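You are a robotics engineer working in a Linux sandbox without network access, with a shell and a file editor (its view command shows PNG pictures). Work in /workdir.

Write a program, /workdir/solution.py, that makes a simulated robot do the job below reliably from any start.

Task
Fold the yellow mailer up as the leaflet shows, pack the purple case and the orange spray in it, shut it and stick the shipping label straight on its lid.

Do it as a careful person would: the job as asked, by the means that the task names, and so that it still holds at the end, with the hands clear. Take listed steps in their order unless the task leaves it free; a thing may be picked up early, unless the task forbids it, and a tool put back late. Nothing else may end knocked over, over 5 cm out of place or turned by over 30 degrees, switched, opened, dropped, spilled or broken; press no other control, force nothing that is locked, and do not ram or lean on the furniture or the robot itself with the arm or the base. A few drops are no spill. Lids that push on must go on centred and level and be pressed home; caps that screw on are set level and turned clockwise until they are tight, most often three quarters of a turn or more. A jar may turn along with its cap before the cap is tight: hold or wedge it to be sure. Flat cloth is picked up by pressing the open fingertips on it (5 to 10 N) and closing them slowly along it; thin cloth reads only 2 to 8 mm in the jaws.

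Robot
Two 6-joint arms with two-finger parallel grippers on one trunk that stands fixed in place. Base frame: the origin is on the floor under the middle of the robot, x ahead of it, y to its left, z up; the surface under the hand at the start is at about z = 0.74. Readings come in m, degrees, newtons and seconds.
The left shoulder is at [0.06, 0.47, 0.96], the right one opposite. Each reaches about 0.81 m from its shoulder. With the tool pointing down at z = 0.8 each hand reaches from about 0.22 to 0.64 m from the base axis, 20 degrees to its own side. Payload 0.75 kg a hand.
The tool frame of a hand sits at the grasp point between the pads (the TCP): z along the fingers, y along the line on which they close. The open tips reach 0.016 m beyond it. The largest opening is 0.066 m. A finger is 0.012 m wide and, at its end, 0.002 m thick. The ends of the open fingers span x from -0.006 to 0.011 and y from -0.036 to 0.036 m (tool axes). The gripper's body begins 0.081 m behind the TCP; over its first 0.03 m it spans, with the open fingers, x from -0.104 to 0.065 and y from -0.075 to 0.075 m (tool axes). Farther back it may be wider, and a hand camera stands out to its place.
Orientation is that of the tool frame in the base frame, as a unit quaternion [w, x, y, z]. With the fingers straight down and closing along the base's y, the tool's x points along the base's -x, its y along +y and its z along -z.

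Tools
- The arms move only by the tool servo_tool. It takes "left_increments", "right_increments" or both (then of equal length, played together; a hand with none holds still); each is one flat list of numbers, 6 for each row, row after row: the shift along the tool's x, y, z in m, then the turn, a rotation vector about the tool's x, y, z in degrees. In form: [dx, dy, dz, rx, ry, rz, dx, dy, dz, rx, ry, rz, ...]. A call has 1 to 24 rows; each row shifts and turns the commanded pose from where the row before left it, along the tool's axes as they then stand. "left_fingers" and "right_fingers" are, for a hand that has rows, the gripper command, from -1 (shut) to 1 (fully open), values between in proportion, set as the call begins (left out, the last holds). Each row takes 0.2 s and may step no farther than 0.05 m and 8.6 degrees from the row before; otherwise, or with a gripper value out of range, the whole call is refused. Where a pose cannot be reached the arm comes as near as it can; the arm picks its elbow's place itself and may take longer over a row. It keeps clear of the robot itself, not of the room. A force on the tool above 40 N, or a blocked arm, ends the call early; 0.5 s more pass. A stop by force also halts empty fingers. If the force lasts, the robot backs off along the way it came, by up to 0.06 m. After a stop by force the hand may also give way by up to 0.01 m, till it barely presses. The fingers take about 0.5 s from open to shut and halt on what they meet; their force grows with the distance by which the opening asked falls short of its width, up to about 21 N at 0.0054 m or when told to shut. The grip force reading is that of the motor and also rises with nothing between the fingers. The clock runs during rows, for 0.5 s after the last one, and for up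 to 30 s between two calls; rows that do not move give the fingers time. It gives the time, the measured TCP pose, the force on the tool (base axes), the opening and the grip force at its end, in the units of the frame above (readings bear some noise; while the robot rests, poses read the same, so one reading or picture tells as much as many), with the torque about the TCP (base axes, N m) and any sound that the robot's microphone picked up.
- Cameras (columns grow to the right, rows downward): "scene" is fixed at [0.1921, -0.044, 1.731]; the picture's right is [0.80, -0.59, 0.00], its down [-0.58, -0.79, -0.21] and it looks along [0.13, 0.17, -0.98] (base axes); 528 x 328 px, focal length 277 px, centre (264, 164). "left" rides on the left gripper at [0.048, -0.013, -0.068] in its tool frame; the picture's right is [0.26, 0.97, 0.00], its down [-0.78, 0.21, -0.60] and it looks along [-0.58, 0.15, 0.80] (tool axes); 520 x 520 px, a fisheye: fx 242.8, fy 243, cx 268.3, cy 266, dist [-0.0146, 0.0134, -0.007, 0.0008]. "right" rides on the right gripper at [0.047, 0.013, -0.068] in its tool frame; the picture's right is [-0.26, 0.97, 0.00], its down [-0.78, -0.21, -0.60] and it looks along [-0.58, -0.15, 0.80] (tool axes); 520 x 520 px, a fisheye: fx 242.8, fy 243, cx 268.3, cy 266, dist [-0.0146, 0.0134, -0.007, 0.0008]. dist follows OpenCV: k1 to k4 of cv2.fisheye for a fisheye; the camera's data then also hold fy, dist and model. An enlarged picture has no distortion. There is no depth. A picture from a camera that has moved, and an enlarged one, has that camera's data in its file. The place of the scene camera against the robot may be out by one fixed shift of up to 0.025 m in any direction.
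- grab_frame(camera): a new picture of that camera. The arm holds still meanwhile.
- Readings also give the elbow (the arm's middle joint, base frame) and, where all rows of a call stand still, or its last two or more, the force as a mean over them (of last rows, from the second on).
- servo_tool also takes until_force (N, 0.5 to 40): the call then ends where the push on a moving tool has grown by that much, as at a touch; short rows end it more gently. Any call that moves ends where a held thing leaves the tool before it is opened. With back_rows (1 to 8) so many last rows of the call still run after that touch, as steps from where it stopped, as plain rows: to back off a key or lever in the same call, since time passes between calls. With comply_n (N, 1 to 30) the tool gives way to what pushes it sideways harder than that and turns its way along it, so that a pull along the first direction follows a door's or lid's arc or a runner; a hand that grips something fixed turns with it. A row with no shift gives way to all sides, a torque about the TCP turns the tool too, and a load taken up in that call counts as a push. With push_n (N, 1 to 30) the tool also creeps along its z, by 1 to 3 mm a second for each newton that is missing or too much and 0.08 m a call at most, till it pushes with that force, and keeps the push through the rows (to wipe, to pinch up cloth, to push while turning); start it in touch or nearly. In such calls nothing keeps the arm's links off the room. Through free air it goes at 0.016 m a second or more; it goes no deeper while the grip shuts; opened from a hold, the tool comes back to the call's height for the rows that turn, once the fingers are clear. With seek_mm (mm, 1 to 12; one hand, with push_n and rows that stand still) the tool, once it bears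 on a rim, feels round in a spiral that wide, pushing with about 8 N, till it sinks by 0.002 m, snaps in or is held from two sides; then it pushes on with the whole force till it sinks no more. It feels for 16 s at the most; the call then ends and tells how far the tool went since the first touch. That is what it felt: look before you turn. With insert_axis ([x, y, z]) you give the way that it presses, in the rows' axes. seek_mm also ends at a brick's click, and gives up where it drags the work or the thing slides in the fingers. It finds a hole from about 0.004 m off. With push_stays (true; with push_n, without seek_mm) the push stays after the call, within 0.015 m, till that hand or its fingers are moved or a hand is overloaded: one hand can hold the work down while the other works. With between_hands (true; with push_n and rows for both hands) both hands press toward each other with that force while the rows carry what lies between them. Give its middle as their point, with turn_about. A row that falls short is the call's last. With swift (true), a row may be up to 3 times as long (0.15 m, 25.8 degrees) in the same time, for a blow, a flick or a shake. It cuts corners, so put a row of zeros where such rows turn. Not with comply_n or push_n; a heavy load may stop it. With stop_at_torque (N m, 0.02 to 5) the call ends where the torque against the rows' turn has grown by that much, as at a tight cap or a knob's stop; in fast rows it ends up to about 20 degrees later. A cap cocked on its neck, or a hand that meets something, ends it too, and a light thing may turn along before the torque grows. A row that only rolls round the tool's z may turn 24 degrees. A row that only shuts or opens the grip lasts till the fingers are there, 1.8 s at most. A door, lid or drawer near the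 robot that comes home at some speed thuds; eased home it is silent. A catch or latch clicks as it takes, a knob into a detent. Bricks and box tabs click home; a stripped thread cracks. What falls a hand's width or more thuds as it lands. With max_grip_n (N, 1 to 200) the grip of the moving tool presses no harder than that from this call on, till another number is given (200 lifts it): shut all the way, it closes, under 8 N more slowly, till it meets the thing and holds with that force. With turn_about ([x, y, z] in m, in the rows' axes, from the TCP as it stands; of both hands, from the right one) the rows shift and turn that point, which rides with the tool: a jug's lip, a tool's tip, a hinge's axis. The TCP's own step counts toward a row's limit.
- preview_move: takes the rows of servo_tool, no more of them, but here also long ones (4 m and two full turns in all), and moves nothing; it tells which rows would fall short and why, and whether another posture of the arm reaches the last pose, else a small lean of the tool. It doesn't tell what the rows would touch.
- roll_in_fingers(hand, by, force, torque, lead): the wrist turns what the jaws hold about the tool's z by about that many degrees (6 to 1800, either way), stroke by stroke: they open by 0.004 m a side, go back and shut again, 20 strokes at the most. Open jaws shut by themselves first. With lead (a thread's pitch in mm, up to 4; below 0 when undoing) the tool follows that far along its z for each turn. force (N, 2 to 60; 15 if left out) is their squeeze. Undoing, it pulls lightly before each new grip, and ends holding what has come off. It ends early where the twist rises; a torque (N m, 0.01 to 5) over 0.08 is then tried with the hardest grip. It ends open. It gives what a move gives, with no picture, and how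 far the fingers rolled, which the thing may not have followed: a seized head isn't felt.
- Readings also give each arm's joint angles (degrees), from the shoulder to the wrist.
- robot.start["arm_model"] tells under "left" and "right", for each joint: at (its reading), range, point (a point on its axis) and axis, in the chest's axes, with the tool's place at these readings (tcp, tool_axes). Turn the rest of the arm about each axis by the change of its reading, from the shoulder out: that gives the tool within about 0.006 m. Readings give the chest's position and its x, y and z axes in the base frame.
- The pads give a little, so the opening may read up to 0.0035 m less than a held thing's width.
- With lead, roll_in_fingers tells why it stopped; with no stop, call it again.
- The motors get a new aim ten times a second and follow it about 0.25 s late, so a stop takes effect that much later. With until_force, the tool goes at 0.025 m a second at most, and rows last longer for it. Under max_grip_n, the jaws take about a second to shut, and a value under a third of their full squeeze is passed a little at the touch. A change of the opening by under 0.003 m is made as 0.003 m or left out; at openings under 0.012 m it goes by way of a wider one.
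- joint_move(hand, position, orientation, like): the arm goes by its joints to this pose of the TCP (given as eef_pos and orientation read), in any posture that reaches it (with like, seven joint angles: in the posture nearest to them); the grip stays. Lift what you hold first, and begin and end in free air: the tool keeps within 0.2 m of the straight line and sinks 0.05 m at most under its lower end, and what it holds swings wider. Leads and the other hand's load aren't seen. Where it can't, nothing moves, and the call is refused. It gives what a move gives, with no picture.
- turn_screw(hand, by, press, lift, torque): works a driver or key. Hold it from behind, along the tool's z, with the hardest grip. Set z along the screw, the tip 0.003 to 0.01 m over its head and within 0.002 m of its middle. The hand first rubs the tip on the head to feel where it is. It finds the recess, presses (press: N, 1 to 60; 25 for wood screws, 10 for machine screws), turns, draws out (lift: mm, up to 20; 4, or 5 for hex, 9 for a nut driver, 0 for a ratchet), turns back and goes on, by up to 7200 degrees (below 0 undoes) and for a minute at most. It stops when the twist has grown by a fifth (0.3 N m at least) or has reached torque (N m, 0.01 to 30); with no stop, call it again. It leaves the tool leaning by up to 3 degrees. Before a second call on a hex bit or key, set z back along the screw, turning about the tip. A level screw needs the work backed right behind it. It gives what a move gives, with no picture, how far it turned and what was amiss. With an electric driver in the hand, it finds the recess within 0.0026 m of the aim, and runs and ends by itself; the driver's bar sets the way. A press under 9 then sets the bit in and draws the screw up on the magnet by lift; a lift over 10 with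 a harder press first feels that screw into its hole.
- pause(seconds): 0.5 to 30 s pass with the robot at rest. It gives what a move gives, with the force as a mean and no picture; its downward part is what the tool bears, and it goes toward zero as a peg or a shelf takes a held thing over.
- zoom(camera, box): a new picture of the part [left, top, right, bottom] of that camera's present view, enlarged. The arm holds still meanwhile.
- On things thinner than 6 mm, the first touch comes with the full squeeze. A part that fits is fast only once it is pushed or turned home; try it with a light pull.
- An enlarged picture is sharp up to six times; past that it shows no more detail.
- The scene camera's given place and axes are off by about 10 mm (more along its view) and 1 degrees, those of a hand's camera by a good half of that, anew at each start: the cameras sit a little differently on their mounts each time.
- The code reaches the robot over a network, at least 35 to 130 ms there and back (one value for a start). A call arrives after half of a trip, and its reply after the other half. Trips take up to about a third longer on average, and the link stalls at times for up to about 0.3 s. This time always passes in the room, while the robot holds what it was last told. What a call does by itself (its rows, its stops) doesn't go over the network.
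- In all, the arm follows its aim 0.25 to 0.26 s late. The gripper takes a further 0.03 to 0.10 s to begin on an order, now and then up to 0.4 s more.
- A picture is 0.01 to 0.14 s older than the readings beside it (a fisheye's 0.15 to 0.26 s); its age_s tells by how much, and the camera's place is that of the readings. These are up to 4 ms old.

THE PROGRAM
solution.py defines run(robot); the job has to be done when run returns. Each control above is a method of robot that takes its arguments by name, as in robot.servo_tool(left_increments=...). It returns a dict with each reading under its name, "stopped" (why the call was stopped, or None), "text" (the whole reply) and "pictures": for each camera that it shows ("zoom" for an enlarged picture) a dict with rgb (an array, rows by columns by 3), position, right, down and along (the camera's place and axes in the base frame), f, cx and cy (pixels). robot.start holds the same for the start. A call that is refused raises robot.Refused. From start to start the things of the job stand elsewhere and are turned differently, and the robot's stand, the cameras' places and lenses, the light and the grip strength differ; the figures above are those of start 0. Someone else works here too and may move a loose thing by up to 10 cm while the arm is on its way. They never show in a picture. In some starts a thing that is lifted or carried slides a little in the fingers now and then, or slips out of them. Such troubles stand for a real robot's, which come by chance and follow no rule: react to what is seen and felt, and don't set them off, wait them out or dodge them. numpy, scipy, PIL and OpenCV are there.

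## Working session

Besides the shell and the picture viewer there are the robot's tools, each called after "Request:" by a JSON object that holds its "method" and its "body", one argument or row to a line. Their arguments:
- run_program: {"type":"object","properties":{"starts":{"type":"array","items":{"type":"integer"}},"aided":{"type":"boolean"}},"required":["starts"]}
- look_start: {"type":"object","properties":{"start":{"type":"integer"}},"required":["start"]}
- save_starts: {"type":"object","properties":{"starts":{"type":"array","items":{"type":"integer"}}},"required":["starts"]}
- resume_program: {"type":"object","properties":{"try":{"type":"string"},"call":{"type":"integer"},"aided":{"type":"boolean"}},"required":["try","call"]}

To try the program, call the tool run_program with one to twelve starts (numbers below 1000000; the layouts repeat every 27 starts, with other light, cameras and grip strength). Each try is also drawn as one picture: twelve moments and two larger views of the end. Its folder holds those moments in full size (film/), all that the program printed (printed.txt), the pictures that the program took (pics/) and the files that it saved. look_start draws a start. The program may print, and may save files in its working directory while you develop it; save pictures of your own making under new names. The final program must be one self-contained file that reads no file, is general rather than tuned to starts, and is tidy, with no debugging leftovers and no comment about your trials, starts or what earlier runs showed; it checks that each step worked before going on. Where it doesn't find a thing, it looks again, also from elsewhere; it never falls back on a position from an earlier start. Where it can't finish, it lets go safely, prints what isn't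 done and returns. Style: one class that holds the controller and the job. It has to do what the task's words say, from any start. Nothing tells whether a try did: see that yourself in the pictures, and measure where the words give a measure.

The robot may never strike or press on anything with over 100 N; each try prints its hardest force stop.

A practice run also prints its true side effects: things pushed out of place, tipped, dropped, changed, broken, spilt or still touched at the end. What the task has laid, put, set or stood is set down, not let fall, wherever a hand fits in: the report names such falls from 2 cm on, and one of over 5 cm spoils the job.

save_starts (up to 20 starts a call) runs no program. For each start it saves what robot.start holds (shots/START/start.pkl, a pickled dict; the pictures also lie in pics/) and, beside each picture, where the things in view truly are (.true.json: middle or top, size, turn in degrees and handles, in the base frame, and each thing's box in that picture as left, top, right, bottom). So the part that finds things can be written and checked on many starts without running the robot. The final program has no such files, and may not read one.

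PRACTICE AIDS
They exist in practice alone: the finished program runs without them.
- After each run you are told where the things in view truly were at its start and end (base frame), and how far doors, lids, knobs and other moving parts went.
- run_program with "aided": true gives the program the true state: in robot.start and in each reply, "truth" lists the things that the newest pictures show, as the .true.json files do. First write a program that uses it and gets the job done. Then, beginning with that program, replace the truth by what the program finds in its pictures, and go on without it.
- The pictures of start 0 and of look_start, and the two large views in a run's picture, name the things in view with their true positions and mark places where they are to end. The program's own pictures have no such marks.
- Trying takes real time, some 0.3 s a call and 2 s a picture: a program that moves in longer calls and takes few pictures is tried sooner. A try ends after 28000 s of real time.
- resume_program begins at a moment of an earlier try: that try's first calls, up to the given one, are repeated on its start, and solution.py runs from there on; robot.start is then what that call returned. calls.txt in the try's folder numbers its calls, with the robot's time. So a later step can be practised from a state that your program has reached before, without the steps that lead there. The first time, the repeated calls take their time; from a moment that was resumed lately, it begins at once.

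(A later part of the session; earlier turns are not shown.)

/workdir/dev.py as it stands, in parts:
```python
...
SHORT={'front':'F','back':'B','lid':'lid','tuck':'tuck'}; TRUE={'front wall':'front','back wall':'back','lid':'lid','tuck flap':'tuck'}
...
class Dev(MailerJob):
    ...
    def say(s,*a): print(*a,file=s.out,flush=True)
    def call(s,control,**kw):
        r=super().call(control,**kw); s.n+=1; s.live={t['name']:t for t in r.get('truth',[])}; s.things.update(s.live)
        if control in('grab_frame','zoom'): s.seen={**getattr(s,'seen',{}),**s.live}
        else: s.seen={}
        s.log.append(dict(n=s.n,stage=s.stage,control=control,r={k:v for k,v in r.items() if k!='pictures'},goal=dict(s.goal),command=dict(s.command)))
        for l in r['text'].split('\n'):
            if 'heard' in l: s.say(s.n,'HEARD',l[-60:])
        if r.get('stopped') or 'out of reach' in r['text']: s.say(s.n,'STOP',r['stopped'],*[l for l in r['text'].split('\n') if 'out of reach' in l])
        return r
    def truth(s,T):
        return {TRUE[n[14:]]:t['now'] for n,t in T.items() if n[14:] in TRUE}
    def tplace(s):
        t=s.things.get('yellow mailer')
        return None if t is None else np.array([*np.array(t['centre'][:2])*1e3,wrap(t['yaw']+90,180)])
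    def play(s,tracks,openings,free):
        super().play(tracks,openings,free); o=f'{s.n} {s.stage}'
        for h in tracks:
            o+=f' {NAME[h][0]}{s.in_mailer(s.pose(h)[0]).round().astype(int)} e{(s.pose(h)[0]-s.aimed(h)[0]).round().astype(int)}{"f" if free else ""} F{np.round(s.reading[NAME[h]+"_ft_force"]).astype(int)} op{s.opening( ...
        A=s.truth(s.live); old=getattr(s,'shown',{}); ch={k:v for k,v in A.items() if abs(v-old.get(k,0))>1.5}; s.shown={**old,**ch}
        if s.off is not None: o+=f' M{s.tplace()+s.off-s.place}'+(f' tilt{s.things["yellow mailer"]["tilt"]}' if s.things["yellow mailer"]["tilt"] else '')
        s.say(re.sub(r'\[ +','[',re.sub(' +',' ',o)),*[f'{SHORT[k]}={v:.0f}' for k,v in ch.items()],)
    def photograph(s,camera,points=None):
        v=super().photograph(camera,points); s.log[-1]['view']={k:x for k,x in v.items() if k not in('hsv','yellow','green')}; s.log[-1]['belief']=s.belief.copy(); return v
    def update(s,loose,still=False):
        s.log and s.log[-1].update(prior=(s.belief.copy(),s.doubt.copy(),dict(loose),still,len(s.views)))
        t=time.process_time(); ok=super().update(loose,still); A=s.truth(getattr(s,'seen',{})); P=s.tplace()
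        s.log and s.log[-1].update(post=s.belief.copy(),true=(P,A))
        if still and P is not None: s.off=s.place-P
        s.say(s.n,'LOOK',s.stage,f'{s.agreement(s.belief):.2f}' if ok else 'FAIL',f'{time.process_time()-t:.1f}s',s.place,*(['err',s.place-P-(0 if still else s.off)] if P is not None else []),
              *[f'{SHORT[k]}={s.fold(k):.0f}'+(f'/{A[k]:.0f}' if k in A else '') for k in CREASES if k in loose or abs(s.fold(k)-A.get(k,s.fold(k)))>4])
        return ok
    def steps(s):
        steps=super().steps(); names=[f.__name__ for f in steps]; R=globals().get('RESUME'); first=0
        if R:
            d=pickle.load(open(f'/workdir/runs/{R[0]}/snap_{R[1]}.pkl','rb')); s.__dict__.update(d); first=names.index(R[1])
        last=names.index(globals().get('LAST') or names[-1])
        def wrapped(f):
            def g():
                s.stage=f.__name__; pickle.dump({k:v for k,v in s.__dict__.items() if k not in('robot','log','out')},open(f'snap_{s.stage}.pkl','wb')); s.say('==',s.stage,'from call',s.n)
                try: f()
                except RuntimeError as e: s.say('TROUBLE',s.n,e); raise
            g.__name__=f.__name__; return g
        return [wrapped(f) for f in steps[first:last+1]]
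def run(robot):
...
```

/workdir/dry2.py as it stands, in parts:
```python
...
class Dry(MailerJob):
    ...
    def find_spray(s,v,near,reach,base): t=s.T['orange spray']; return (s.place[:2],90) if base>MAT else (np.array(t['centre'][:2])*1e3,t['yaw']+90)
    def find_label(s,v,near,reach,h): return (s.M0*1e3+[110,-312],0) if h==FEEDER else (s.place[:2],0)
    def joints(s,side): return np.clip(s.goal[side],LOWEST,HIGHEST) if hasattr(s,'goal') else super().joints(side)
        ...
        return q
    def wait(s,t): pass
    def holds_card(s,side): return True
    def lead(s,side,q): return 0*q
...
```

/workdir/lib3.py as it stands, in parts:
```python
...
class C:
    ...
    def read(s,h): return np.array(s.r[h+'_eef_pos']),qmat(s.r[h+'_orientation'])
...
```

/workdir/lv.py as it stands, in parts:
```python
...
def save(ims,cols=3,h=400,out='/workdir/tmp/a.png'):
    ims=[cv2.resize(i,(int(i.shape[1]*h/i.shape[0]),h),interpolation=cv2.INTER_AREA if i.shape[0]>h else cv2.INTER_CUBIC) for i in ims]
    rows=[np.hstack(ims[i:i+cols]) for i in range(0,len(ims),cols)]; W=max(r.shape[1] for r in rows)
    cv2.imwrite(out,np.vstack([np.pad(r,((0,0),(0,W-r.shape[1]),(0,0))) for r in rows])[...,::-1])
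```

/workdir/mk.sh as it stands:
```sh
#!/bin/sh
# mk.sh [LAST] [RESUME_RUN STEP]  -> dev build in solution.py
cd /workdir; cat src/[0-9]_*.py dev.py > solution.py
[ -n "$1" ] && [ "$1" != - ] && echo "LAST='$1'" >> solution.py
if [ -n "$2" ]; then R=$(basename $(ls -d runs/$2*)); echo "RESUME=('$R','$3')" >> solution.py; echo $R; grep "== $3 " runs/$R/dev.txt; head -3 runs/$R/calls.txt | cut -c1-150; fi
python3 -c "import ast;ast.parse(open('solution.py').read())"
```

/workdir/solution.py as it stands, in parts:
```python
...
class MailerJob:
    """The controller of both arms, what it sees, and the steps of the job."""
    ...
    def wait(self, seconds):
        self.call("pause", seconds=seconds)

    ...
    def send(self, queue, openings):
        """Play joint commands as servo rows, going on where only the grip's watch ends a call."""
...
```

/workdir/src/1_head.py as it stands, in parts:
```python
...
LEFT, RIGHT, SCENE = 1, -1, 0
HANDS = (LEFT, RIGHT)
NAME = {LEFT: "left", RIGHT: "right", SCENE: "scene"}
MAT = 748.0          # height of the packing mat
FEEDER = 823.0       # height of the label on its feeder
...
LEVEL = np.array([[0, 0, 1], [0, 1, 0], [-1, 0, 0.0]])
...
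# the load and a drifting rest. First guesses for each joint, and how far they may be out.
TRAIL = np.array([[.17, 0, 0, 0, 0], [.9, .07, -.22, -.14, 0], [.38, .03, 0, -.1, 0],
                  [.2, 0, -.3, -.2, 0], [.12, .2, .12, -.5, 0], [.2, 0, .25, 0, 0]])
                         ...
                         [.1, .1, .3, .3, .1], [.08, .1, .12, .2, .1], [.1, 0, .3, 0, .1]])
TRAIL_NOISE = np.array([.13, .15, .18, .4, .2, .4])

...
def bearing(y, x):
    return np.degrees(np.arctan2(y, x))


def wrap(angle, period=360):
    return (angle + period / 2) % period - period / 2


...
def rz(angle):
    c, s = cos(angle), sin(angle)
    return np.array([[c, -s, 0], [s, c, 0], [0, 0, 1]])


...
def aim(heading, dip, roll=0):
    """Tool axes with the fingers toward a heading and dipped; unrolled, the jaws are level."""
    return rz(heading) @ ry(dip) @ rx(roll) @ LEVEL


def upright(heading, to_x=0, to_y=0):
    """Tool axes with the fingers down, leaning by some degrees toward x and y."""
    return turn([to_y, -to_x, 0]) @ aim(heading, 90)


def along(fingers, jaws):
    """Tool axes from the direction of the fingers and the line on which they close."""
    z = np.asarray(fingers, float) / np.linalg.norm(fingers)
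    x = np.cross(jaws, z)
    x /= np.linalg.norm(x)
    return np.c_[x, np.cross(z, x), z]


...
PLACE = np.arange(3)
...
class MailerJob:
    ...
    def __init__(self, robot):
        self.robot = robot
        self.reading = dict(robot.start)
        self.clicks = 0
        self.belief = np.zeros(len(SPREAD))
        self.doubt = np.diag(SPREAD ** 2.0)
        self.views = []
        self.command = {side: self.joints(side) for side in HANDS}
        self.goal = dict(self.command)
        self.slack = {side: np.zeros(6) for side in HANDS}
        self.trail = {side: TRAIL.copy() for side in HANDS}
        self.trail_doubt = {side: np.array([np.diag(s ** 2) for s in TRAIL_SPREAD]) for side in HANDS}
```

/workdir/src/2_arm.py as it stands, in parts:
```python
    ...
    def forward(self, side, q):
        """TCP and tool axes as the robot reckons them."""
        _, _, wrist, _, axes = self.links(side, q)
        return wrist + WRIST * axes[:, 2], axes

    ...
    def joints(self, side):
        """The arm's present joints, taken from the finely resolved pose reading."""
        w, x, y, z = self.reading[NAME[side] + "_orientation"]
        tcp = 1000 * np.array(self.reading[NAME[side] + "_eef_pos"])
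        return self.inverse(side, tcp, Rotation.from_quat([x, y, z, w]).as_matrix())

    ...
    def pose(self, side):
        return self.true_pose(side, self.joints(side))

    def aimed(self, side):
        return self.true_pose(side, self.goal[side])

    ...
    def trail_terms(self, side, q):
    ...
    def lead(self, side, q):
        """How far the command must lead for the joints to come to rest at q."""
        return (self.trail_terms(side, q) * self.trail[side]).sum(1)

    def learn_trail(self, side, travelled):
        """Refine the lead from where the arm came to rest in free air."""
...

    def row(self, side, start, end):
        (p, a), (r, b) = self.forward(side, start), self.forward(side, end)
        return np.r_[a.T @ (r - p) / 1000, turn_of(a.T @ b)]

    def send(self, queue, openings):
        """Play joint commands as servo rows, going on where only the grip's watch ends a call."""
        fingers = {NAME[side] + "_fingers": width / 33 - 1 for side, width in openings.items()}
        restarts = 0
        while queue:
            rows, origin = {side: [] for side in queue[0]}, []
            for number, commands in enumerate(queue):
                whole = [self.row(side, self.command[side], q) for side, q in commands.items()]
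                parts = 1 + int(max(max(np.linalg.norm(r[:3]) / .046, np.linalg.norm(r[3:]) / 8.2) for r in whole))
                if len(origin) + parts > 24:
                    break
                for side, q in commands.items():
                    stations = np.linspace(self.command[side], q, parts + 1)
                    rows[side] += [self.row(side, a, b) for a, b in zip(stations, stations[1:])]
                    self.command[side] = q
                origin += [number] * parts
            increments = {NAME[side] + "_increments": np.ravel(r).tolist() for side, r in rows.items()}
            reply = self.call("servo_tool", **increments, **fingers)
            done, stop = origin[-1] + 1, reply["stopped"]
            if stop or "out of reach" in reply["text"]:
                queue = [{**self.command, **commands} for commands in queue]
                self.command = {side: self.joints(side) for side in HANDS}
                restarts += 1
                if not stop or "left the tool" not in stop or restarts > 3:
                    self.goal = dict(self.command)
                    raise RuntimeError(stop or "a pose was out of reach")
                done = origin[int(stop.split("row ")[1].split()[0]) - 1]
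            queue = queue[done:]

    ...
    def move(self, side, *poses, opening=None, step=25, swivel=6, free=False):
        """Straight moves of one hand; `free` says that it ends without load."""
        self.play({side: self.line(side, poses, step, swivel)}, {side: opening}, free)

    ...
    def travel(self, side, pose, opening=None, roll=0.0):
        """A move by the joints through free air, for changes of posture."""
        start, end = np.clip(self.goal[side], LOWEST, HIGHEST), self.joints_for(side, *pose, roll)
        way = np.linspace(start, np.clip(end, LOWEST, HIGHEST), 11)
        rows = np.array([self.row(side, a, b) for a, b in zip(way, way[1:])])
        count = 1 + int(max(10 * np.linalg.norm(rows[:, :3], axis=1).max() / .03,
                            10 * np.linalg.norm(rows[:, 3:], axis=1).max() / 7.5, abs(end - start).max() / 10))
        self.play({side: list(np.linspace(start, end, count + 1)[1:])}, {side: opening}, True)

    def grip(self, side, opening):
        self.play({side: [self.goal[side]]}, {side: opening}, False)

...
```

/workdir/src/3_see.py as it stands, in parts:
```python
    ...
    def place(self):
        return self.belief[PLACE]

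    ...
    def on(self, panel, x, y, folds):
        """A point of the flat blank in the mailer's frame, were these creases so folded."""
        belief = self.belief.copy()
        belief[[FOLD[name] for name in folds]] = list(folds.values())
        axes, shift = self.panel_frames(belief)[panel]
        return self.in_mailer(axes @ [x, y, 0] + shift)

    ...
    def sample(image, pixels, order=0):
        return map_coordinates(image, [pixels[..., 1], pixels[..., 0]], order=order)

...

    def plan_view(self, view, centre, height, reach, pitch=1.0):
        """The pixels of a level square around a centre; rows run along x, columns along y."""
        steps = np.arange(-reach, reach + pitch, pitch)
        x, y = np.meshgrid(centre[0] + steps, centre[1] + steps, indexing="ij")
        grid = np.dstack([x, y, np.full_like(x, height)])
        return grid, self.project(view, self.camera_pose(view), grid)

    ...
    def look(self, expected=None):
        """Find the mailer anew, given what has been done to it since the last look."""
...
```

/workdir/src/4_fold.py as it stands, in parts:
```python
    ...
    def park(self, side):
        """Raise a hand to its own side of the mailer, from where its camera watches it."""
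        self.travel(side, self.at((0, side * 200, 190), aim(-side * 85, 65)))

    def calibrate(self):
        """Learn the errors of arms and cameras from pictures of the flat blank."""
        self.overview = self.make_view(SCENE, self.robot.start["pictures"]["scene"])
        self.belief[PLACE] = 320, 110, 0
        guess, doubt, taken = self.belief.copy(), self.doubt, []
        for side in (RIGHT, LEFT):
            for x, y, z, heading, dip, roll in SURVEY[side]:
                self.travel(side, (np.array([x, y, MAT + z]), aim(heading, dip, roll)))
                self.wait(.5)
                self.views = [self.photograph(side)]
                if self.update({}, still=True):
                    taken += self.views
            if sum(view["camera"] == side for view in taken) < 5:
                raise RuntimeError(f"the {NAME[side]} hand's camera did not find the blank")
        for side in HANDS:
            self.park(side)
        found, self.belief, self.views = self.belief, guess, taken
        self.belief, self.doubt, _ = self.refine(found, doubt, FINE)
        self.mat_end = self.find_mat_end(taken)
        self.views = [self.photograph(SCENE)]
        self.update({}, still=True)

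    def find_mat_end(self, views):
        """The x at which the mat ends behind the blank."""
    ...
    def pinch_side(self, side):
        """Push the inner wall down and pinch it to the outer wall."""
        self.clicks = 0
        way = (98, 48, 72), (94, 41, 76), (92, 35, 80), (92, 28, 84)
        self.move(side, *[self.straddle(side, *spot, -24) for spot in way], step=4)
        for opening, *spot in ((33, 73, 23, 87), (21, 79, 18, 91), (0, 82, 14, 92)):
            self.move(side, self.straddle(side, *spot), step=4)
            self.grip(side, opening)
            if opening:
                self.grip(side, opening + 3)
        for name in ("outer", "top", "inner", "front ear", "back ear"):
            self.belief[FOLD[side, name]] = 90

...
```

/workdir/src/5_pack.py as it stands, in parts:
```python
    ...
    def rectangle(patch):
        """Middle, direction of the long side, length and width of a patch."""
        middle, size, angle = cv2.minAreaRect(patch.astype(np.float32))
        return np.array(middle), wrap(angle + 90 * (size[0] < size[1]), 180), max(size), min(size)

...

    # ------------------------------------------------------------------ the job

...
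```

View /workdir/tmp/a.png

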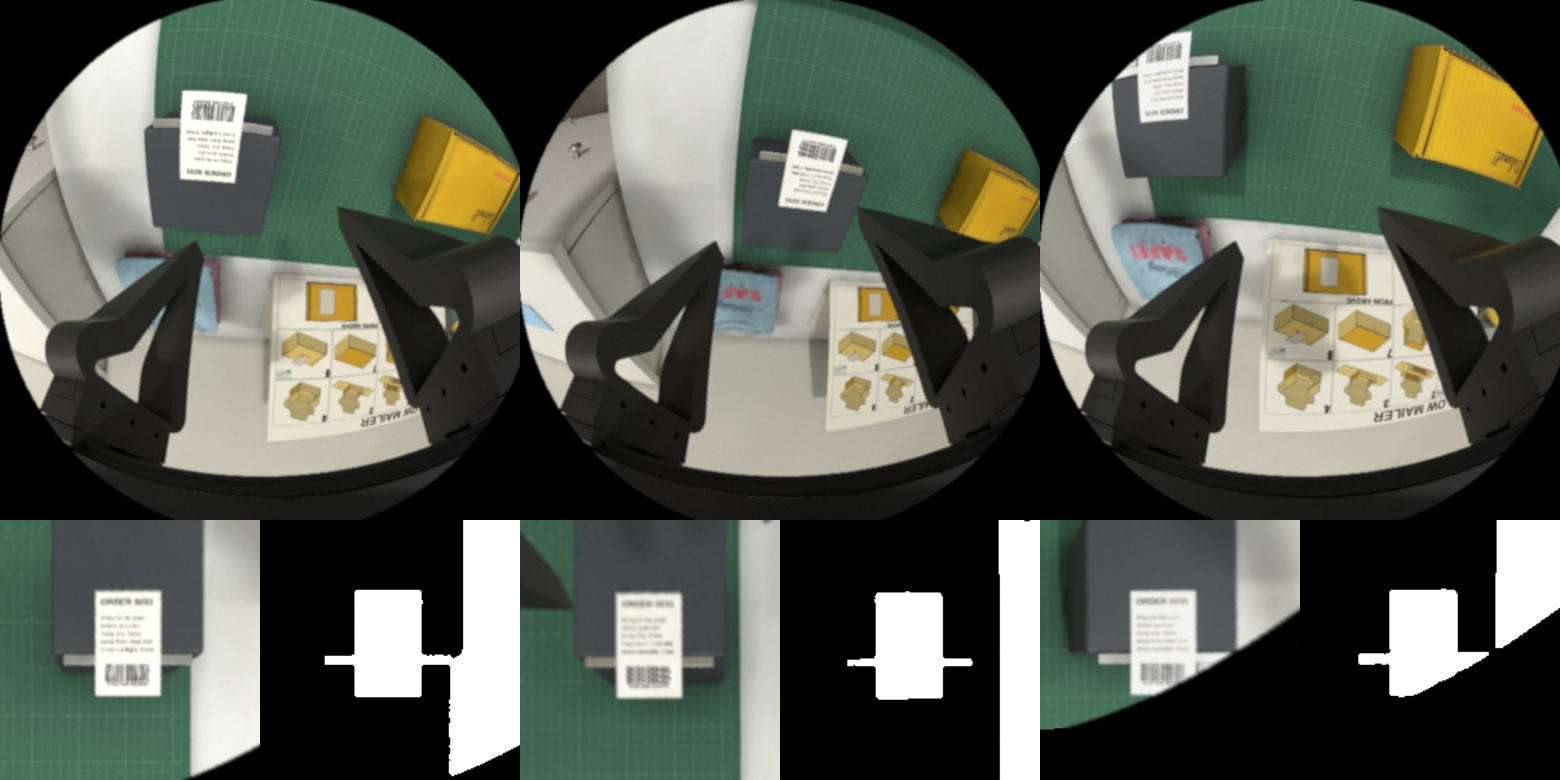

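```bash
cd /workdir && python3 - <<'E'
p='src/5_pack.py'; s=open(p).read()
a=s.index('    def find_label'); b=s.index('    # ------------------------------------------------------------------ the job')
s=s[:a]+'''    def find_label(self, view, near, reach, height, slope=(0, 0)):
        """Middle and direction of a white patch of the label's size."""
        grid, pixels = self.plan_view(view, near, height, reach, slope)
        _, saturation, value = (self.sample(channel, pixels, 1) for channel in view["hsv"])
        white = ((saturation < .22) & (value > 125)).astype(np.uint8)
        for operation, size in ((cv2.MORPH_CLOSE, 7), (cv2.MORPH_OPEN, 15)):
            white = cv2.morphologyEx(white, operation, np.ones((size, size), np.uint8))
        count, labels = cv2.connectedComponents(white)
        for number in range(1, count):
            patch = grid[labels == number][:, :2]
            if len(patch) > 2600:
                middle, direction, length, width = self.rectangle(patch)
                if 72 < length < 88 and 43 < width < 57:
                    return middle, direction

    @staticmethod
    def label_jaws(dip):
        return along(aim(72, dip)[:, 2], [0, 0, 1])

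    def locate_label(self):
        """Look for the label to the right of where the blank lay, then again from right above it."""
        def seen_from(spot):
            self.travel(RIGHT, (np.array([spot[0] - 40, spot[1] - 15, MAT + 200]), aim(20, 80)), opening=66)
            return self.find_label(self.photograph(RIGHT), spot, 170, FEEDER)

        for shift in ((0, 0), (0, 90), (-80, -40), (80, -40)):
            spot = self.blank + [110, -310] + shift
            found = seen_from(spot)
            if found and np.linalg.norm(found[0] - spot) > 30:
                found = seen_from(found[0])
            if found:
                return found
        raise RuntimeError("the label was not found")

    def peel_label(self):
        """Pinch the label's free end and lift it off the feeder."""
        def corner(x, z, dip=12, short=0):
            axes = rz(direction) @ self.label_jaws(dip)
            return [*middle, FEEDER] + rz(direction) @ [x - 30, -8, z] - axes @ [3.5, 0, short], axes

        middle, direction = self.locate_label()
        self.travel(RIGHT, corner(0, 70, 25, 30), opening=30)
        self.move(RIGHT, corner(0, 0, 12, 45), free=True)
        self.move(RIGHT, corner(0, 0), step=12, free=True)
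        self.grip(RIGHT, 0)
        self.move(RIGHT, corner(3, 12), corner(10, 35), corner(20, 70), step=5)

    def label_in_hand(self):
        """Hold the label over the lid: where on it the fingertips are, and how they are turned on it."""
        self.move(RIGHT, self.at((-30, -40, 150), self.label_jaws(12)), self.at((-30, -28, 115), self.label_jaws(12)), free=True)
        tip, axes = self.pose(RIGHT)
        spot = tip + 3.5 * axes[:, 0]
        for view in ((30, -40, 200), (10, 30, 220)):
            self.travel(LEFT, self.at(view, aim(-45, 80)), opening=66)
            found = self.find_label(self.photograph(LEFT), spot, 100, spot[2], -axes[:2, 1] / axes[2, 1])
            if found:
                middle, direction = found
                return (spot - [*middle, spot[2]]) @ rz(direction), wrap(bearing(axes[1, 2], axes[0, 2]) - 72 - direction)

    def stick_label(self):
        """Lay the label on the bare half of the lid, hold it there while the jaws leave it, and press it on."""
        at, tacker, presser = self.at, aim(-90, 60), upright(-90, 0, -10)

        def laid(z, short=0):
            axes = rz(twist) @ self.label_jaws(20)
            return at(grasp + [0, -20, 66 + z] - short * axes[:, 2], axes)

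        for _ in range(3):
            self.peel_label()
            held = self.label_in_hand()
            self.travel(LEFT, at((10, 110, 170), tacker), opening=30)
            if held:
                break
        else:
            raise RuntimeError("the label did not come off the feeder")
        grasp, twist = held
        self.move(RIGHT, laid(30), free=True)
        self.move(RIGHT, laid(8), step=4, free=True)
        self.move(LEFT, at((15, 10, 110), tacker), at((15, -12, 76), tacker, edge=8), free=True)
        self.move(LEFT, at((15, -12, 58), tacker, edge=8), step=4)
        self.grip(RIGHT, 10)
        self.move(RIGHT, laid(10, 40), step=4)
        self.move(RIGHT, laid(45, 90), laid(90, 130))
        self.move(LEFT, at((15, -12, 80), tacker, edge=8))
        for x, y in ((22, -3), (22, -20), (22, -37), (-22, -37), (-22, -20), (-22, -3)):
            self.move(LEFT, at((x, y, 76), presser), opening=22)
            self.move(LEFT, at((x, y, 58), presser), at((x, y, 58), presser), at((x, y, 76), presser), step=6)
        self.move(LEFT, at((20, -20, 170), aim(-70, 80)), opening=66, free=True)
        self.look()
        found = self.find_label(self.views[1], self.place, 90, MAT + 66)
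        self.park(LEFT)
        if not found or abs(wrap(found[1] - self.place[2], 180)) > 6:
            raise RuntimeError("the label is not straight on the lid")

'''+s[b:]
open(p,'w').write(s)
p='src/3_see.py'; s=open(p).read()
s=s.replace('''reach, pitch=1.0):
        """The pixels of a level square around a centre; rows run along x, columns along y."""
        steps = np.arange(-reach, reach + pitch, pitch)
        x, y = np.meshgrid(centre[0] + steps, centre[1] + steps, indexing="ij")
        grid = np.dstack([x, y, np.full_like(x, height)])
''','''reach, slope=(0, 0)):
        """A millimetre grid around a centre, rows along x and columns along y, and its pixels."""
        x, y = np.mgrid[-reach:reach + 1, -reach:reach + 1]
        grid = np.dstack([centre[0] + x, centre[1] + y, height + slope[0] * x + slope[1] * y])
''')
open(p,'w').write(s)
p='src/4_fold.py'; s=open(p).read()
s=s.replace('''        self.mat_end = self.find_mat_end(taken)
''','''        self.blank, self.mat_end = self.place[:2], self.find_mat_end(taken)
''')
open(p,'w').write(s)
p='src/1_head.py'; s=open(p).read()
s=s.replace('''        self.clicks = 0
''','''        self.clicks = 0
        self.adrift = set()
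        self.overview = self.blank = self.mat_end = None
''')
open(p,'w').write(s)
p='src/2_arm.py'; s=open(p).read()
s=s.replace('''                restarts += 1
''','''                self.adrift = set(HANDS)
                restarts += 1
''')
s=s.replace('''        self.play({side: list(np.linspace(start, end, count + 1)[1:])}, {side: opening}, True)
''','''        self.play({side: list(np.linspace(start, end, count + 1)[1:])}, {side: opening}, side not in self.adrift)
        if side in self.adrift:
            self.anchor(side)

    def anchor(self, side):
        """A stop leaves the robot's commanded pose uncertain: in free air, give it anew."""
        tcp, axes = self.forward(side, self.command[side])
        self.call("joint_move", hand=NAME[side], position=(tcp / 1000).tolist(),
                  orientation=np.roll(Rotation.from_matrix(axes).as_quat(), 1).tolist(),
                  like=list(self.reading[NAME[side] + "_joint angles"]))
        self.adrift.remove(side)
''')
open(p,'w').write(s)
p='dev.py'; s=open(p).read()
s=s.replace('''s.__dict__.update(d); first=names.index(R[1])
''','''s.__dict__.update(d); first=names.index(R[1])
            if s.blank is None: s.blank=np.array(s.things['packing board']['centre'][:2])*1e3-[92,0]; s.adrift={1,-1} if R[1]=='stick_label' else set()
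''')
s=s.replace('''    def photograph(s''','''    def anchor(s,h):
        t=s.reading['clock']; super().anchor(h); s.say(s.n,'ANCHOR',NAME[h],s.pose(h)[0]-s.aimed(h)[0],s.joints(h)-s.goal[h],'drift',s.trail[h][:,4],f"{s.reading['clock']-t:.1f}s")
    def find_label(s,*a):
        f=super().find_label(*a); t=s.things.get('shipping label'); s.say(s.n,'LABEL',f,t and (np.array(t['centre'])*1e3,t['yaw']+90,t['tilt'])); return f
    def label_in_hand(s):
        f=super().label_in_hand(); s.say(s.n,'INHAND',f); return f
    def photograph(s''')
open(p,'w').write(s)
p='dry2.py'; s=open(p).read()
s=s.replace('''    def find_label(s,v,near,reach,h): return (s.M0*1e3+[110,-312],0) if h==FEEDER else (s.place[:2],0)''','''    def find_label(s,v,near,reach,h,slope=None): return (s.M0*1e3+[110,-312],0) if h==FEEDER else (s.at((0,-20,0),LEVEL)[0][:2],0)
    views=property(lambda s:[0,0,0],lambda s,v:0)''')
open(p,'w').write(s)
E
python3 dry2.py 0 21 10 13 2>&1 | grep -i "label\|fail\|error\|line"; sh mk.sh - 075 stick_label | head -2
```

```text
  File "/workdir/dry2.py", line 74, in <module>
  File "/workdir/dry2.py", line 66, in work
  File "<string>", line 661, in calibrate
  File "<string>", line 661, in <genexpr>
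TypeError: 'int' object is not subscriptable
075_start0
== stick_label from call 412
```

```bash
cd /workdir && sed -i 's/^    views=property.*$/    def look(s,e=None): super().look(e)/' dry2.py && python3 dry2.py 0 21 10 13 2>&1 | grep -io "^[0-9]* .\{20\}\|stick_label.*\|fail.*\|error.*"
```

```text
stick_label r.f/feeder=5@6[10 21 0+] l.f/r f=6@14[0 21 10+] l.mount/r f=6@25[0 21 10+] r.rail/feeder=5@10[21] r.body/feeder=6@11[21] r.rail/label=0@16[21]
```

Request:
{"method": "resume_program", "body": {
  "try": "075_start0",
  "call": 412,
  "aided": true
}}

```text
start 0: the program ran to its end; ended at 851 s after 23 calls; force stops 0; side effects: none; picture: runs/076_start0/film.png
truly, at the start (base frame, m): yellow mailer middle [0.3, 0.076, 0.749], turned -90.0 degrees; purple case middle [0.306, 0.376, 0.759], turned -174.0 degrees; yellow mailer inside top [0.304, 0.076, 0.751], turned -90.0 degrees; orange spray middle [0.539, 0.348, 0.765], turned -96.0 degrees; shipping label middle [0.41, -0.236, 0.823], turned -90.0 degrees; yellow mailer right back ear middle [0.389, -0.035, 0.749], turned to 0.0 degrees (shut 90.0, open 0.0); yellow mailer right outer wall middle [0.3, -0.044, 0.749], turned to 0.0 degrees (shut 90.0, open 0.0); yellow mailer right wall top middle [0.3, -0.079, 0.749], turned to -0.0 degrees (shut 90.0, open 0.0); yellow mailer right inner wall middle [0.3, -0.113, 0.749], turned to -0.0 degrees (shut 90.0, open 0.0); yellow mailer back wall middle [0.391, 0.076, 0.749], turned to -0.0 degrees (shut 90.0, open 0.0); packing board middle [0.392, 0.076, 0.744], turned -90.0 degrees; yellow mailer right lid wing middle [0.48, -0.024, 0.749], turned to 0.0 degrees (shut 90.0, open 0.0); yellow mailer right front ear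 middle [0.211, -0.035, 0.749], turned to -0.0 degrees (shut 90.0, open 0.0); yellow mailer lid middle [0.479, 0.076, 0.749], turned to 0.0 degrees (shut 90.0, open 0.0); yellow mailer front wall middle [0.21, 0.076, 0.749], turned to 0.0 degrees (shut 90.0, open 0.0); label feeder middle [0.453, -0.236, 0.785], turned -90.0 degrees
truly, at the end (base frame, m): yellow mailer middle [0.341, 0.168, 0.749], turned 173.0 degrees; purple case middle [0.344, 0.138, 0.762], turned 83.0 degrees; yellow mailer inside top [0.34, 0.164, 0.751], turned 173.0 degrees; orange spray middle [0.552, 0.345, 0.765], turned -91.0 degrees; shipping label middle [0.335, 0.051, 0.748], turned -126.0 degrees; yellow mailer left wall top middle [0.425, 0.158, 0.813], turned to 80.5 degrees (shut 90.0, open 0.0); yellow mailer tuck flap middle [0.329, 0.073, 0.944], turned to 40.5 degrees (shut 90.0, open 0.0); yellow mailer lid middle [0.33, 0.088, 0.865], turned to -23.7 degrees (shut 90.0, open 0.0); yellow mailer left lid wing middle [0.43, 0.075, 0.866], turned to -0.6 degrees (shut 90.0, open 0.0); yellow mailer left inner wall middle [0.421, 0.158, 0.783], turned to 98.8 degrees (shut 90.0, open 0.0); yellow mailer front wall middle [0.348, 0.227, 0.781], turned to 89.6 degrees (shut 90.0, open 0.0); yellow mailer left outer wall middle [0.428, 0.157, 0.781], turned to 89.6 degrees (shut 90.0, open 0.0); yellow mailer left back ear middle [0.421, 0.126, 0.78], turned to 89.5 degrees (shut 90.0, open 0.0); yellow mailer right wall top middle [0.256, 0.179, 0.813], turned to 81.6 degrees (shut 90.0, open 0.0); yellow mailer back wall middle [0.333, 0.11, 0.781], turned to 90.3 degrees (shut 90.0, open 0.0); label feeder middle [0.454, -0.236, 0.785], turned -90.0 degrees
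truly, parts that move: yellow mailer right back ear turns from 90 (shut) to 0 (open) degrees: 0 at the start, 0 to 90.1 on the way, 89.5 at the end; yellow mailer right outer wall turns from 90 (shut) to 0 (open) degrees: 0 at the start, 0 to 90.4 on the way, 89.6 at the end; yellow mailer right wall top turns from 90 (shut) to 0 (open) degrees: -0 at the start, -0 to 99.6 on the way, 81.6 at the end; yellow mailer right inner wall turns from 90 (shut) to 0 (open) degrees: -0 at the start, -0 to 108.1 on the way, 97.7 at the end; yellow mailer back wall turns from 90 (shut) to 0 (open) degrees: -0 at the start, -0 to 91.2 on the way, 90.3 at the end; yellow mailer right lid wing turns from 90 (shut) to 0 (open) degrees: 0 at the start, -2.6 to 1.5 on the way, 1.2 at the end; yellow mailer right front ear turns from 90 (shut) to 0 (open) degrees: -0 at the start, -0 to 90.1 on the way, 89.5 at the end; yellow mailer lid turns from 90 (shut) to 0 (open) degrees: 0 at the start, -40.9 to 0 on the way, -23.7 at the end
Stopped: the label was not found. Not done: stick label
```

```bash
cd /workdir && cat runs/076_start0/dev.txt | cut -c1-220; python3 -c "
from PIL import Image
im=Image.open('runs/076_start0/film.png'); im.crop((0,0,1280,600)).save('tmp/a.png')"; for r in 075 076; do awk 'NR==247||NR==270||NR==283||NR==300||NR==317||NR==336||NR==363||NR==392||NR==412' runs/${r}_start0/calls.txt | tr '\n' ';'; echo; done
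```

```text
== stick_label from call 412
413 stick_label r[-84 -321 219] e[-31 13 19] F[11 7 1] op64.4 M[-117.9 65.9 -41.6] Lw=2 Lt=80 Li=99 tuck=49 lid=-19
414 ANCHOR right [-2.  -4.1 -7.6] [-0.1  0.9  0.3 -0.4  0.6  0.9] drift [-0.  -0.1  0.1 -0.   0.  -0.1] 1.2s
415 LABEL (array([ 416., -234.]), 0.0) (array([ 411., -236.,  823.]), 0.0, 0)
416 stick_label r[-50 -358 148] e[-4 -1 -9]f F[2 0 5] op30.4 M[-117.9 65.9 -41.6]
417 stick_label r[-55 -373 81] e[-2 0 -3]f F[-6 2 7] op30.4 M[-117.9 65.9 -41.6]
418 stick_label r[-36 -333 69] e[-1 -1 -6]f F[-7 -2 7] op30.4 M[-117.9 65.9 -41.6]
419 stick_label r[-36 -332 73] e[-1 0 -2] F[-7 -7 10] op1.0 M[-117.9 65.9 -41.6]
420 stick_label r[-18 -333 140] e[-3 1 -5] F[-2 0 -8] op0.3 M[-117.9 65.9 -41.6]
421 stick_label r[-30 -31 109] e[-4 -2 -6]f F[-6 -8 7] op0.3 M[-117.9 65.9 -41.6] Rw=1 Rt=81 Ri=98
422 stick_label l[-26 -17 152] e[-60 21 -49] F[14 -15 1] op66.0 M[-111.9 28.9 -63.6] tilt2 lid=-30 Lw=-1 tuck=37
423 ANCHOR left [ -5.8   0.8 -31.1] [-0.4  3.   0.3  0.   0.5  0.4] drift [ 0.   0.1 -0.2  0.1 -0.1 -0.1] 1.2s
424 LABEL None (array([393.,  61., 848.]), 7.0, 45)
425 stick_label l[13 27 214] e[0 -1 -6]f F[11 -11 3] op66.0 M[-53.9 80.9 78.4] lid=-26 tuck=40
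426 LABEL None (array([392.,  63., 848.]), 6.0, 40)
426 INHAND None
427 stick_label l[9 107 166] e[-1 0 -6]f F[11 -6 -1] op30.0 M[-53.9 80.9 78.4]
428 stick_label r[-54 -339 197] e[1 -2 -3]f F[10 8 -1] op65.7 M[-53.9 79.9 78.4] lid=-24
429 LABEL None (array([335.,  51., 748.]), -36.0, 0)
430 stick_label r[-46 -247 196] e[0 0 -4]f F[-8 -9 -3] op65.7 M[-53.9 79.9 78.4]
431 LABEL None (array([335.,  51., 748.]), -36.0, 0)
432 stick_label r[-136 -369 199] e[1 1 -1]f F[7 6 2] op65.7 M[-53.9 79.9 78.4]
433 LABEL None (array([335.,  51., 748.]), -36.0, 0)
434 stick_label r[21 -383 198] e[-2 1 -2]f F[-12 -4 -4] op65.7 M[-53.9 79.9 78.4]
435 LABEL None (array([335.,  51., 748.]), -36.0, 0)
TROUBLE 435 the label was not found
247 523.0 s grab_frame;270 565.0 s servo_tool;283 582.6 s grab_frame;300 608.7 s grab_frame;317 634.0 s grab_frame;336 668.6 s grab_frame;363 722.2 s grab_frame;392 781.5 s grab_frame;412 819.5 s grab_frame;
247 523.0 s grab_frame;270 565.0 s servo_tool;283 582.6 s grab_frame;300 608.7 s grab_frame;317 634.6 s grab_frame;336 669.5 s grab_frame;363 715.8 s grab_frame;392 774.7 s grab_frame;412 812.7 s grab_frame;
```

View /workdir/tmp/a.png

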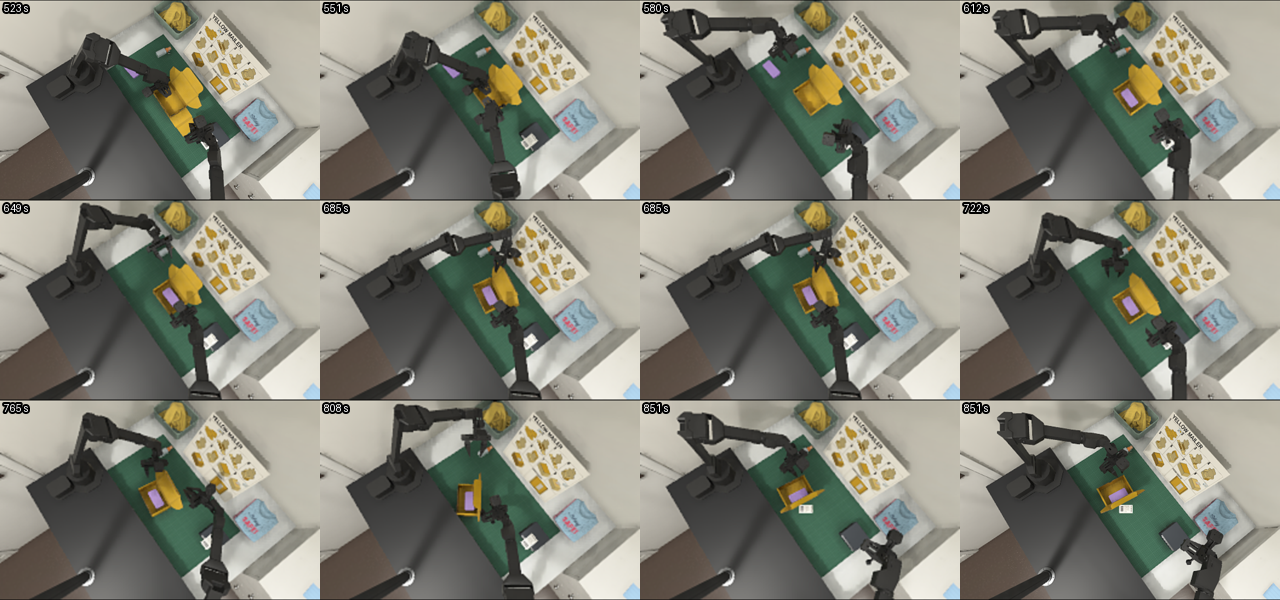

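```bash
cd /workdir; cat src/[0-9]_*.py > solution.py && cat >> solution.py <<'E'
def run(robot):
    np.set_printoptions(precision=2,suppress=True,linewidth=200)
    j=MailerJob(robot)
    for h in HANDS:
        q0=j.command[h].copy()
        def cyc(tag):
            o=[]
            for sg in(1,-1):
                j.send([{h:q0+sg*k*np.array([1,-1,-1,1,1,1.])} for k in(1,2,3,4,3,2,1,0)],{}); j.wait(1); o.append(j.joints(h)-q0)
            print(h,tag,'mean',(o[0]+o[1])/2,'half',(o[0]-o[1])/2)
        cyc('start'); cyc('again')
        for k in range(2):
            j.adrift={h}; j.anchor(h); print('   after jm',j.joints(h)-q0); cyc('anchored')
        j.send([{h:q0+k*np.array([1,-1,-1,1,1,1.])} for k in(2,4,6)],{}); j.command[h]=q0.copy(); j.adrift={h}; j.anchor(h); print('   after far jm',j.joints(h)-q0); cyc('anchored')
    print(j.reading['text'][-300:])
E
```

```text
(no output)
```

Request:
{"method": "run_program", "body": {
  "starts": [0]
}}

```text
start 0: the program ran to its end; ended at 85 s after 48 calls; force stops 0; side effects: none; picture: runs/077_start0/film.png
truly, at the start (base frame, m): yellow mailer middle [0.3, 0.076, 0.749], turned -90.0 degrees; purple case middle [0.306, 0.376, 0.759], turned -174.0 degrees; yellow mailer inside top [0.304, 0.076, 0.751], turned -90.0 degrees; orange spray middle [0.539, 0.348, 0.765], turned -96.0 degrees; shipping label middle [0.41, -0.236, 0.823], turned -90.0 degrees; yellow mailer right back ear middle [0.389, -0.035, 0.749], turned to 0.0 degrees (shut 90.0, open 0.0); yellow mailer right outer wall middle [0.3, -0.044, 0.749], turned to 0.0 degrees (shut 90.0, open 0.0); yellow mailer right wall top middle [0.3, -0.079, 0.749], turned to -0.0 degrees (shut 90.0, open 0.0); yellow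 mailer right inner wall middle [0.3, -0.113, 0.749], turned to -0.0 degrees (shut 90.0, open 0.0); yellow mailer back wall middle [0.391, 0.076, 0.749], turned to -0.0 degrees (shut 90.0, open 0.0); packing board middle [0.392, 0.076, 0.744], turned -90.0 degrees; yellow mailer right lid wing middle [0.48, -0.024, 0.749], turned to 0.0 degrees (shut 90.0, open 0.0); yellow mailer right front ear middle [0.211, -0.035, 0.749], turned to -0.0 degrees (shut 90.0, open 0.0); yellow mailer lid middle [0.479, 0.076, 0.749], turned to 0.0 degrees (shut 90.0, open 0.0); yellow mailer front wall middle [0.21, 0.076, 0.749], turned to 0.0 degrees (shut 90.0, open 0.0); label feeder middle [0.453, -0.236, 0.785], turned -90.0 degrees
truly, at the end (base frame, m): yellow mailer middle [0.3, 0.076, 0.749], turned -90.0 degrees; purple case middle [0.306, 0.376, 0.759], turned -174.0 degrees; yellow mailer inside top [0.304, 0.076, 0.751], turned -90.0 degrees; orange spray middle [0.539, 0.348, 0.765], turned -96.0 degrees; shipping label middle [0.41, -0.236, 0.823], turned -90.0 degrees; yellow mailer right back ear middle [0.389, -0.035, 0.749], turned to 0.0 degrees (shut 90.0, open 0.0); yellow mailer right outer wall middle [0.3, -0.044, 0.749], turned to 0.0 degrees (shut 90.0, open 0.0); yellow mailer right wall top middle [0.3, -0.079, 0.749], turned to -0.0 degrees (shut 90.0, open 0.0); yellow mailer right inner wall middle [0.3, -0.113, 0.749], turned to -0.0 degrees (shut 90.0, open 0.0); yellow mailer back wall middle [0.391, 0.076, 0.749], turned to -0.0 degrees (shut 90.0, open 0.0); yellow mailer right lid wing middle [0.48, -0.024, 0.749], turned to 0.0 degrees (shut 90.0, open 0.0); packing board middle [0.392, 0.076, 0.744], turned -90.0 degrees; yellow mailer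 right front ear middle [0.211, -0.035, 0.749], turned to -0.0 degrees (shut 90.0, open 0.0); yellow mailer lid middle [0.479, 0.076, 0.749], turned to 0.0 degrees (shut 90.0, open 0.0); yellow mailer front wall middle [0.21, 0.076, 0.749], turned to 0.0 degrees (shut 90.0, open 0.0); label feeder middle [0.453, -0.236, 0.785], turned -90.0 degrees
truly, parts that move: yellow mailer right back ear turns from 90 (shut) to 0 (open) degrees: 0 at the start, 0 to 0 on the way, 0 at the end; yellow mailer right outer wall turns from 90 (shut) to 0 (open) degrees: 0 at the start, 0 to 0 on the way, 0 at the end; yellow mailer right wall top turns from 90 (shut) to 0 (open) degrees: -0 at the start, -0 to -0 on the way, -0 at the end; yellow mailer right inner wall turns from 90 (shut) to 0 (open) degrees: -0 at the start, -0 to -0 on the way, -0 at the end; yellow mailer back wall turns from 90 (shut) to 0 (open) degrees: -0 at the start, -0 to -0 on the way, -0 at the end; yellow mailer right lid wing turns from 90 (shut) to 0 (open) degrees: 0 at the start, 0 to 0 on the way, 0 at the end; yellow mailer right front ear turns from 90 (shut) to 0 (open) degrees: -0 at the start, -0 to -0 on the way, -0 at the end; yellow mailer lid turns from 90 (shut) to 0 (open) degrees: 0 at the start, 0 to 0 on the way, 0 at the end
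1 start mean [-0.18  0.43 -0.08  0.11 -0.01 -0.41] half [ 0.09 -0.8  -0.22  0.28 -0.05  0.09]
1 again mean [-0.05  0.49 -0.21 -0.09  0.12 -0.11] half [ 0.18 -0.8  -0.12  0.18 -0.05  0.23]
   after jm [-0.01  1.3   0.09 -0.26 -0.02 -0.13]
1 anchored mean [-0.    0.85  0.47 -0.04 -0.05 -0.  ] half [ 0.19 -0.85 -0.37  0.14  0.35  0.19]
   after jm [-0.21  1.64  0.84 -0.15 -0.45 -0.21]
1 anchored mean [-0.04  0.86  0.56 -0.03 -0.2  -0.04] half [ 0.19 -0.74 -0.64  0.06  0.42  0.19]
   after far jm [ 0.16 -0.03 -0.06  0.36  0.1   0.28]
1 anchored mean [ 0.06  0.93  0.22 -0.15  0.08 -0.11] half [ 0.2  -0.92 -0.26  0.07  0.17  0.14]
-1 start mean [ 0.13  0.18  0.44 -0.17 -0.17  0.03] half [ 0.12 -1.31 -0.02  0.18  0.06  0.22]
-1 again mean [ 0.11  0.04  0.39  0.01 -0.14  0.11] half [ 0.11 -1.37  0.13  0.03 -0.13  0.11]
   after jm [ 0.01  1.39  0.24 -0.02  0.03  0.01]
-1 anchored mean [ 0.02  1.47  0.28  0.03  0.23 -0.21] half [ 0.08 -1.24 -0.2   0.15  0.01  0.07]
   after jm [-0.05  2.74  0.35 -0.11  0.31 -0.27]
-1 anchored mean [ 0.02  1.55  0.1   0.02  0.24 -0.15] half [ 0.1  -1.07 -0.6   0.1   0.41  0.15]
   after far jm [ 0.13  0.33 -0.37  0.35  0.55  0.  ]
-1 anchored mean [-0.04  1.43  0.53  0.06 -0.11 -0.04] half [ 0.04 -1.12 -0.38  0.29  0.17  0.02]
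 [0.05, -0.98, -6.91]
right_wrist_torque: [0.23, -0.26, 0.09]
right_opening: 0.066
right_grip_force: 0.1
right_joint angles: [55.6, 37.1, 0.0, 59.4, -0.2, 87.6, 55.6]
right_elbow: [0.189, -0.282, 1.163]
chest position: [0.0, -0.0, 0.96]
chest axes: [[1.0, 0.0, 0.0], [0.0, 1.0, 0.0], [0.0, 0.0, 1.0]]
```

```bash
cd /workdir; python3 - <<'E'
p='src/2_arm.py'; s=open(p).read()
a=s.index('        self.play({side: list(np.linspace(start, end, count + 1)[1:])}'); b=s.index('    def grip(')
s=s[:a]+'''        self.play({side: list(np.linspace(start, end, count + 1)[1:])}, {side: opening}, True)

'''+s[b:]
s=s.replace('''                self.command = {side: self.joints(side) for side in HANDS}
                self.adrift = set(HANDS)
''','''                self.anchor()
''')
s=s.replace('''                    self.goal = dict(self.command)
                    raise''','''                    self.goal = {side: self.joints(side) for side in HANDS}
                    raise''')
s=s.replace('''    def row(self, side, start, end):''','''    def anchor(self):
        """Command both arms to stay where they are, so that the commanded poses are known exactly."""
        for side in HANDS:
            q, self.slack[side] = self.joints(side), np.zeros(6)
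            tcp, axes = self.forward(side, q + self.lead(side, q))
            try:
                self.call("joint_move", hand=NAME[side], position=(tcp / 1000).tolist(),
                          orientation=np.roll(Rotation.from_matrix(axes).as_quat(), 1).tolist(),
                          like=list(self.reading[NAME[side] + "_joint angles"]))
                self.command[side] = q + self.lead(side, q)
            except self.robot.Refused:
                self.command[side] = q

    def row(self, side, start, end):''')
open(p,'w').write(s)
p='src/1_head.py'; s=open(p).read()
s=s.replace('''        self.adrift = set()
''','')
a=s.index('TRAIL = np'); b=s.index('TRAIL_NOISE')
s=s[:a]+'''TRAIL = np.array([[.17, 0, 0, 0, 0], [.9, .07, -1.06, -.18, 0], [.38, .03, -.35, -.1, 0],
                  [.2, 0, 0, -.3, 0], [.12, .2, 0, -.5, 0], [.2, 0, 0, 0, 0]])
TRAIL_SPREAD = np.array([[.07, 0, .07, 0, .1], [.2, .03, .25, .04, .1], [.12, .03, .15, .08, .1],
                         [.1, .1, .15, .3, .1], [.08, .1, .12, .2, .1], [.1, 0, .15, 0, .1]])
'''+s[b:]
open(p,'w').write(s)
p='src/4_fold.py'; s=open(p).read()
s=s.replace('''        self.belief[PLACE] = 320, 110, 0
''','''        self.belief[PLACE] = 320, 110, 0
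        self.anchor()
''')
open(p,'w').write(s)
p='dev.py'; s=open(p).read()
a=s.index('            if s.blank is None'); b=s.index('        last=names')
s=s[:a]+s[b:]
a=s.index('    def anchor(s'); b=s.index('    def find_label')
s=s[:a]+'''    def learn_trail(s,h,t):
        q=s.joints(h); s.log[-1].setdefault('trail',[]).append((h,s.trail_terms(h,q),s.command[h]-q,q-s.goal[h])); super().learn_trail(h,t)
'''+s[b:]
s=s.replace('''    def call(s,control,**kw):
        r=super().call(control,**kw); s.n+=1;''','''    def call(s,control,**kw):
        try: r=super().call(control,**kw)
        except s.robot.Refused as e: s.say(s.n,'REFUSED',control,e); raise
        s.n+=1;''')
s=s.replace('''                except RuntimeError as e: s.say('TROUBLE',s.n,e); raise
''','''                except RuntimeError as e: s.say('TROUBLE',s.n,e); raise
                finally: s.say('END',s.stage,s.n,f"t{s.reading['clock']:.0f}",s.tplace(),*[f'{SHORT[k]}={v:.0f}' for k,v in s.truth(s.things).items() if abs(v-getattr(s,'ended',{}).get(k,0))>2.5]); s.ended=s.truth(s.things)
''')
open(p,'w').write(s)
p='dry2.py'; s=open(p).read()
s=s.replace("    def wait(s,t): pass","    def wait(s,t): pass\n    def anchor(s): pass")
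open(p,'w').write(s)
E
cat > sm.sh <<'E'
#!/bin/sh
# sm.sh RUN...: summary of runs
for r in "$@"; do for d in /workdir/runs/$r*; do echo "## $(basename $d)"; grep -E "^END|STOP|TROUBLE|REFUSED|FAIL|INHAND|NOTE" $d/dev.txt | sed -E 's/^END //; s/ +/ /g; s/\[ /[/g; s/ \]/]/g; s/\.[0-9]?( |\])/\1/g; s/; the commanded.*//; s/\(the readings.*//' | tr '\n' ';' | cut -c1-2400; echo; done; done
E
sh mk.sh -
```

```text
(no output)
```

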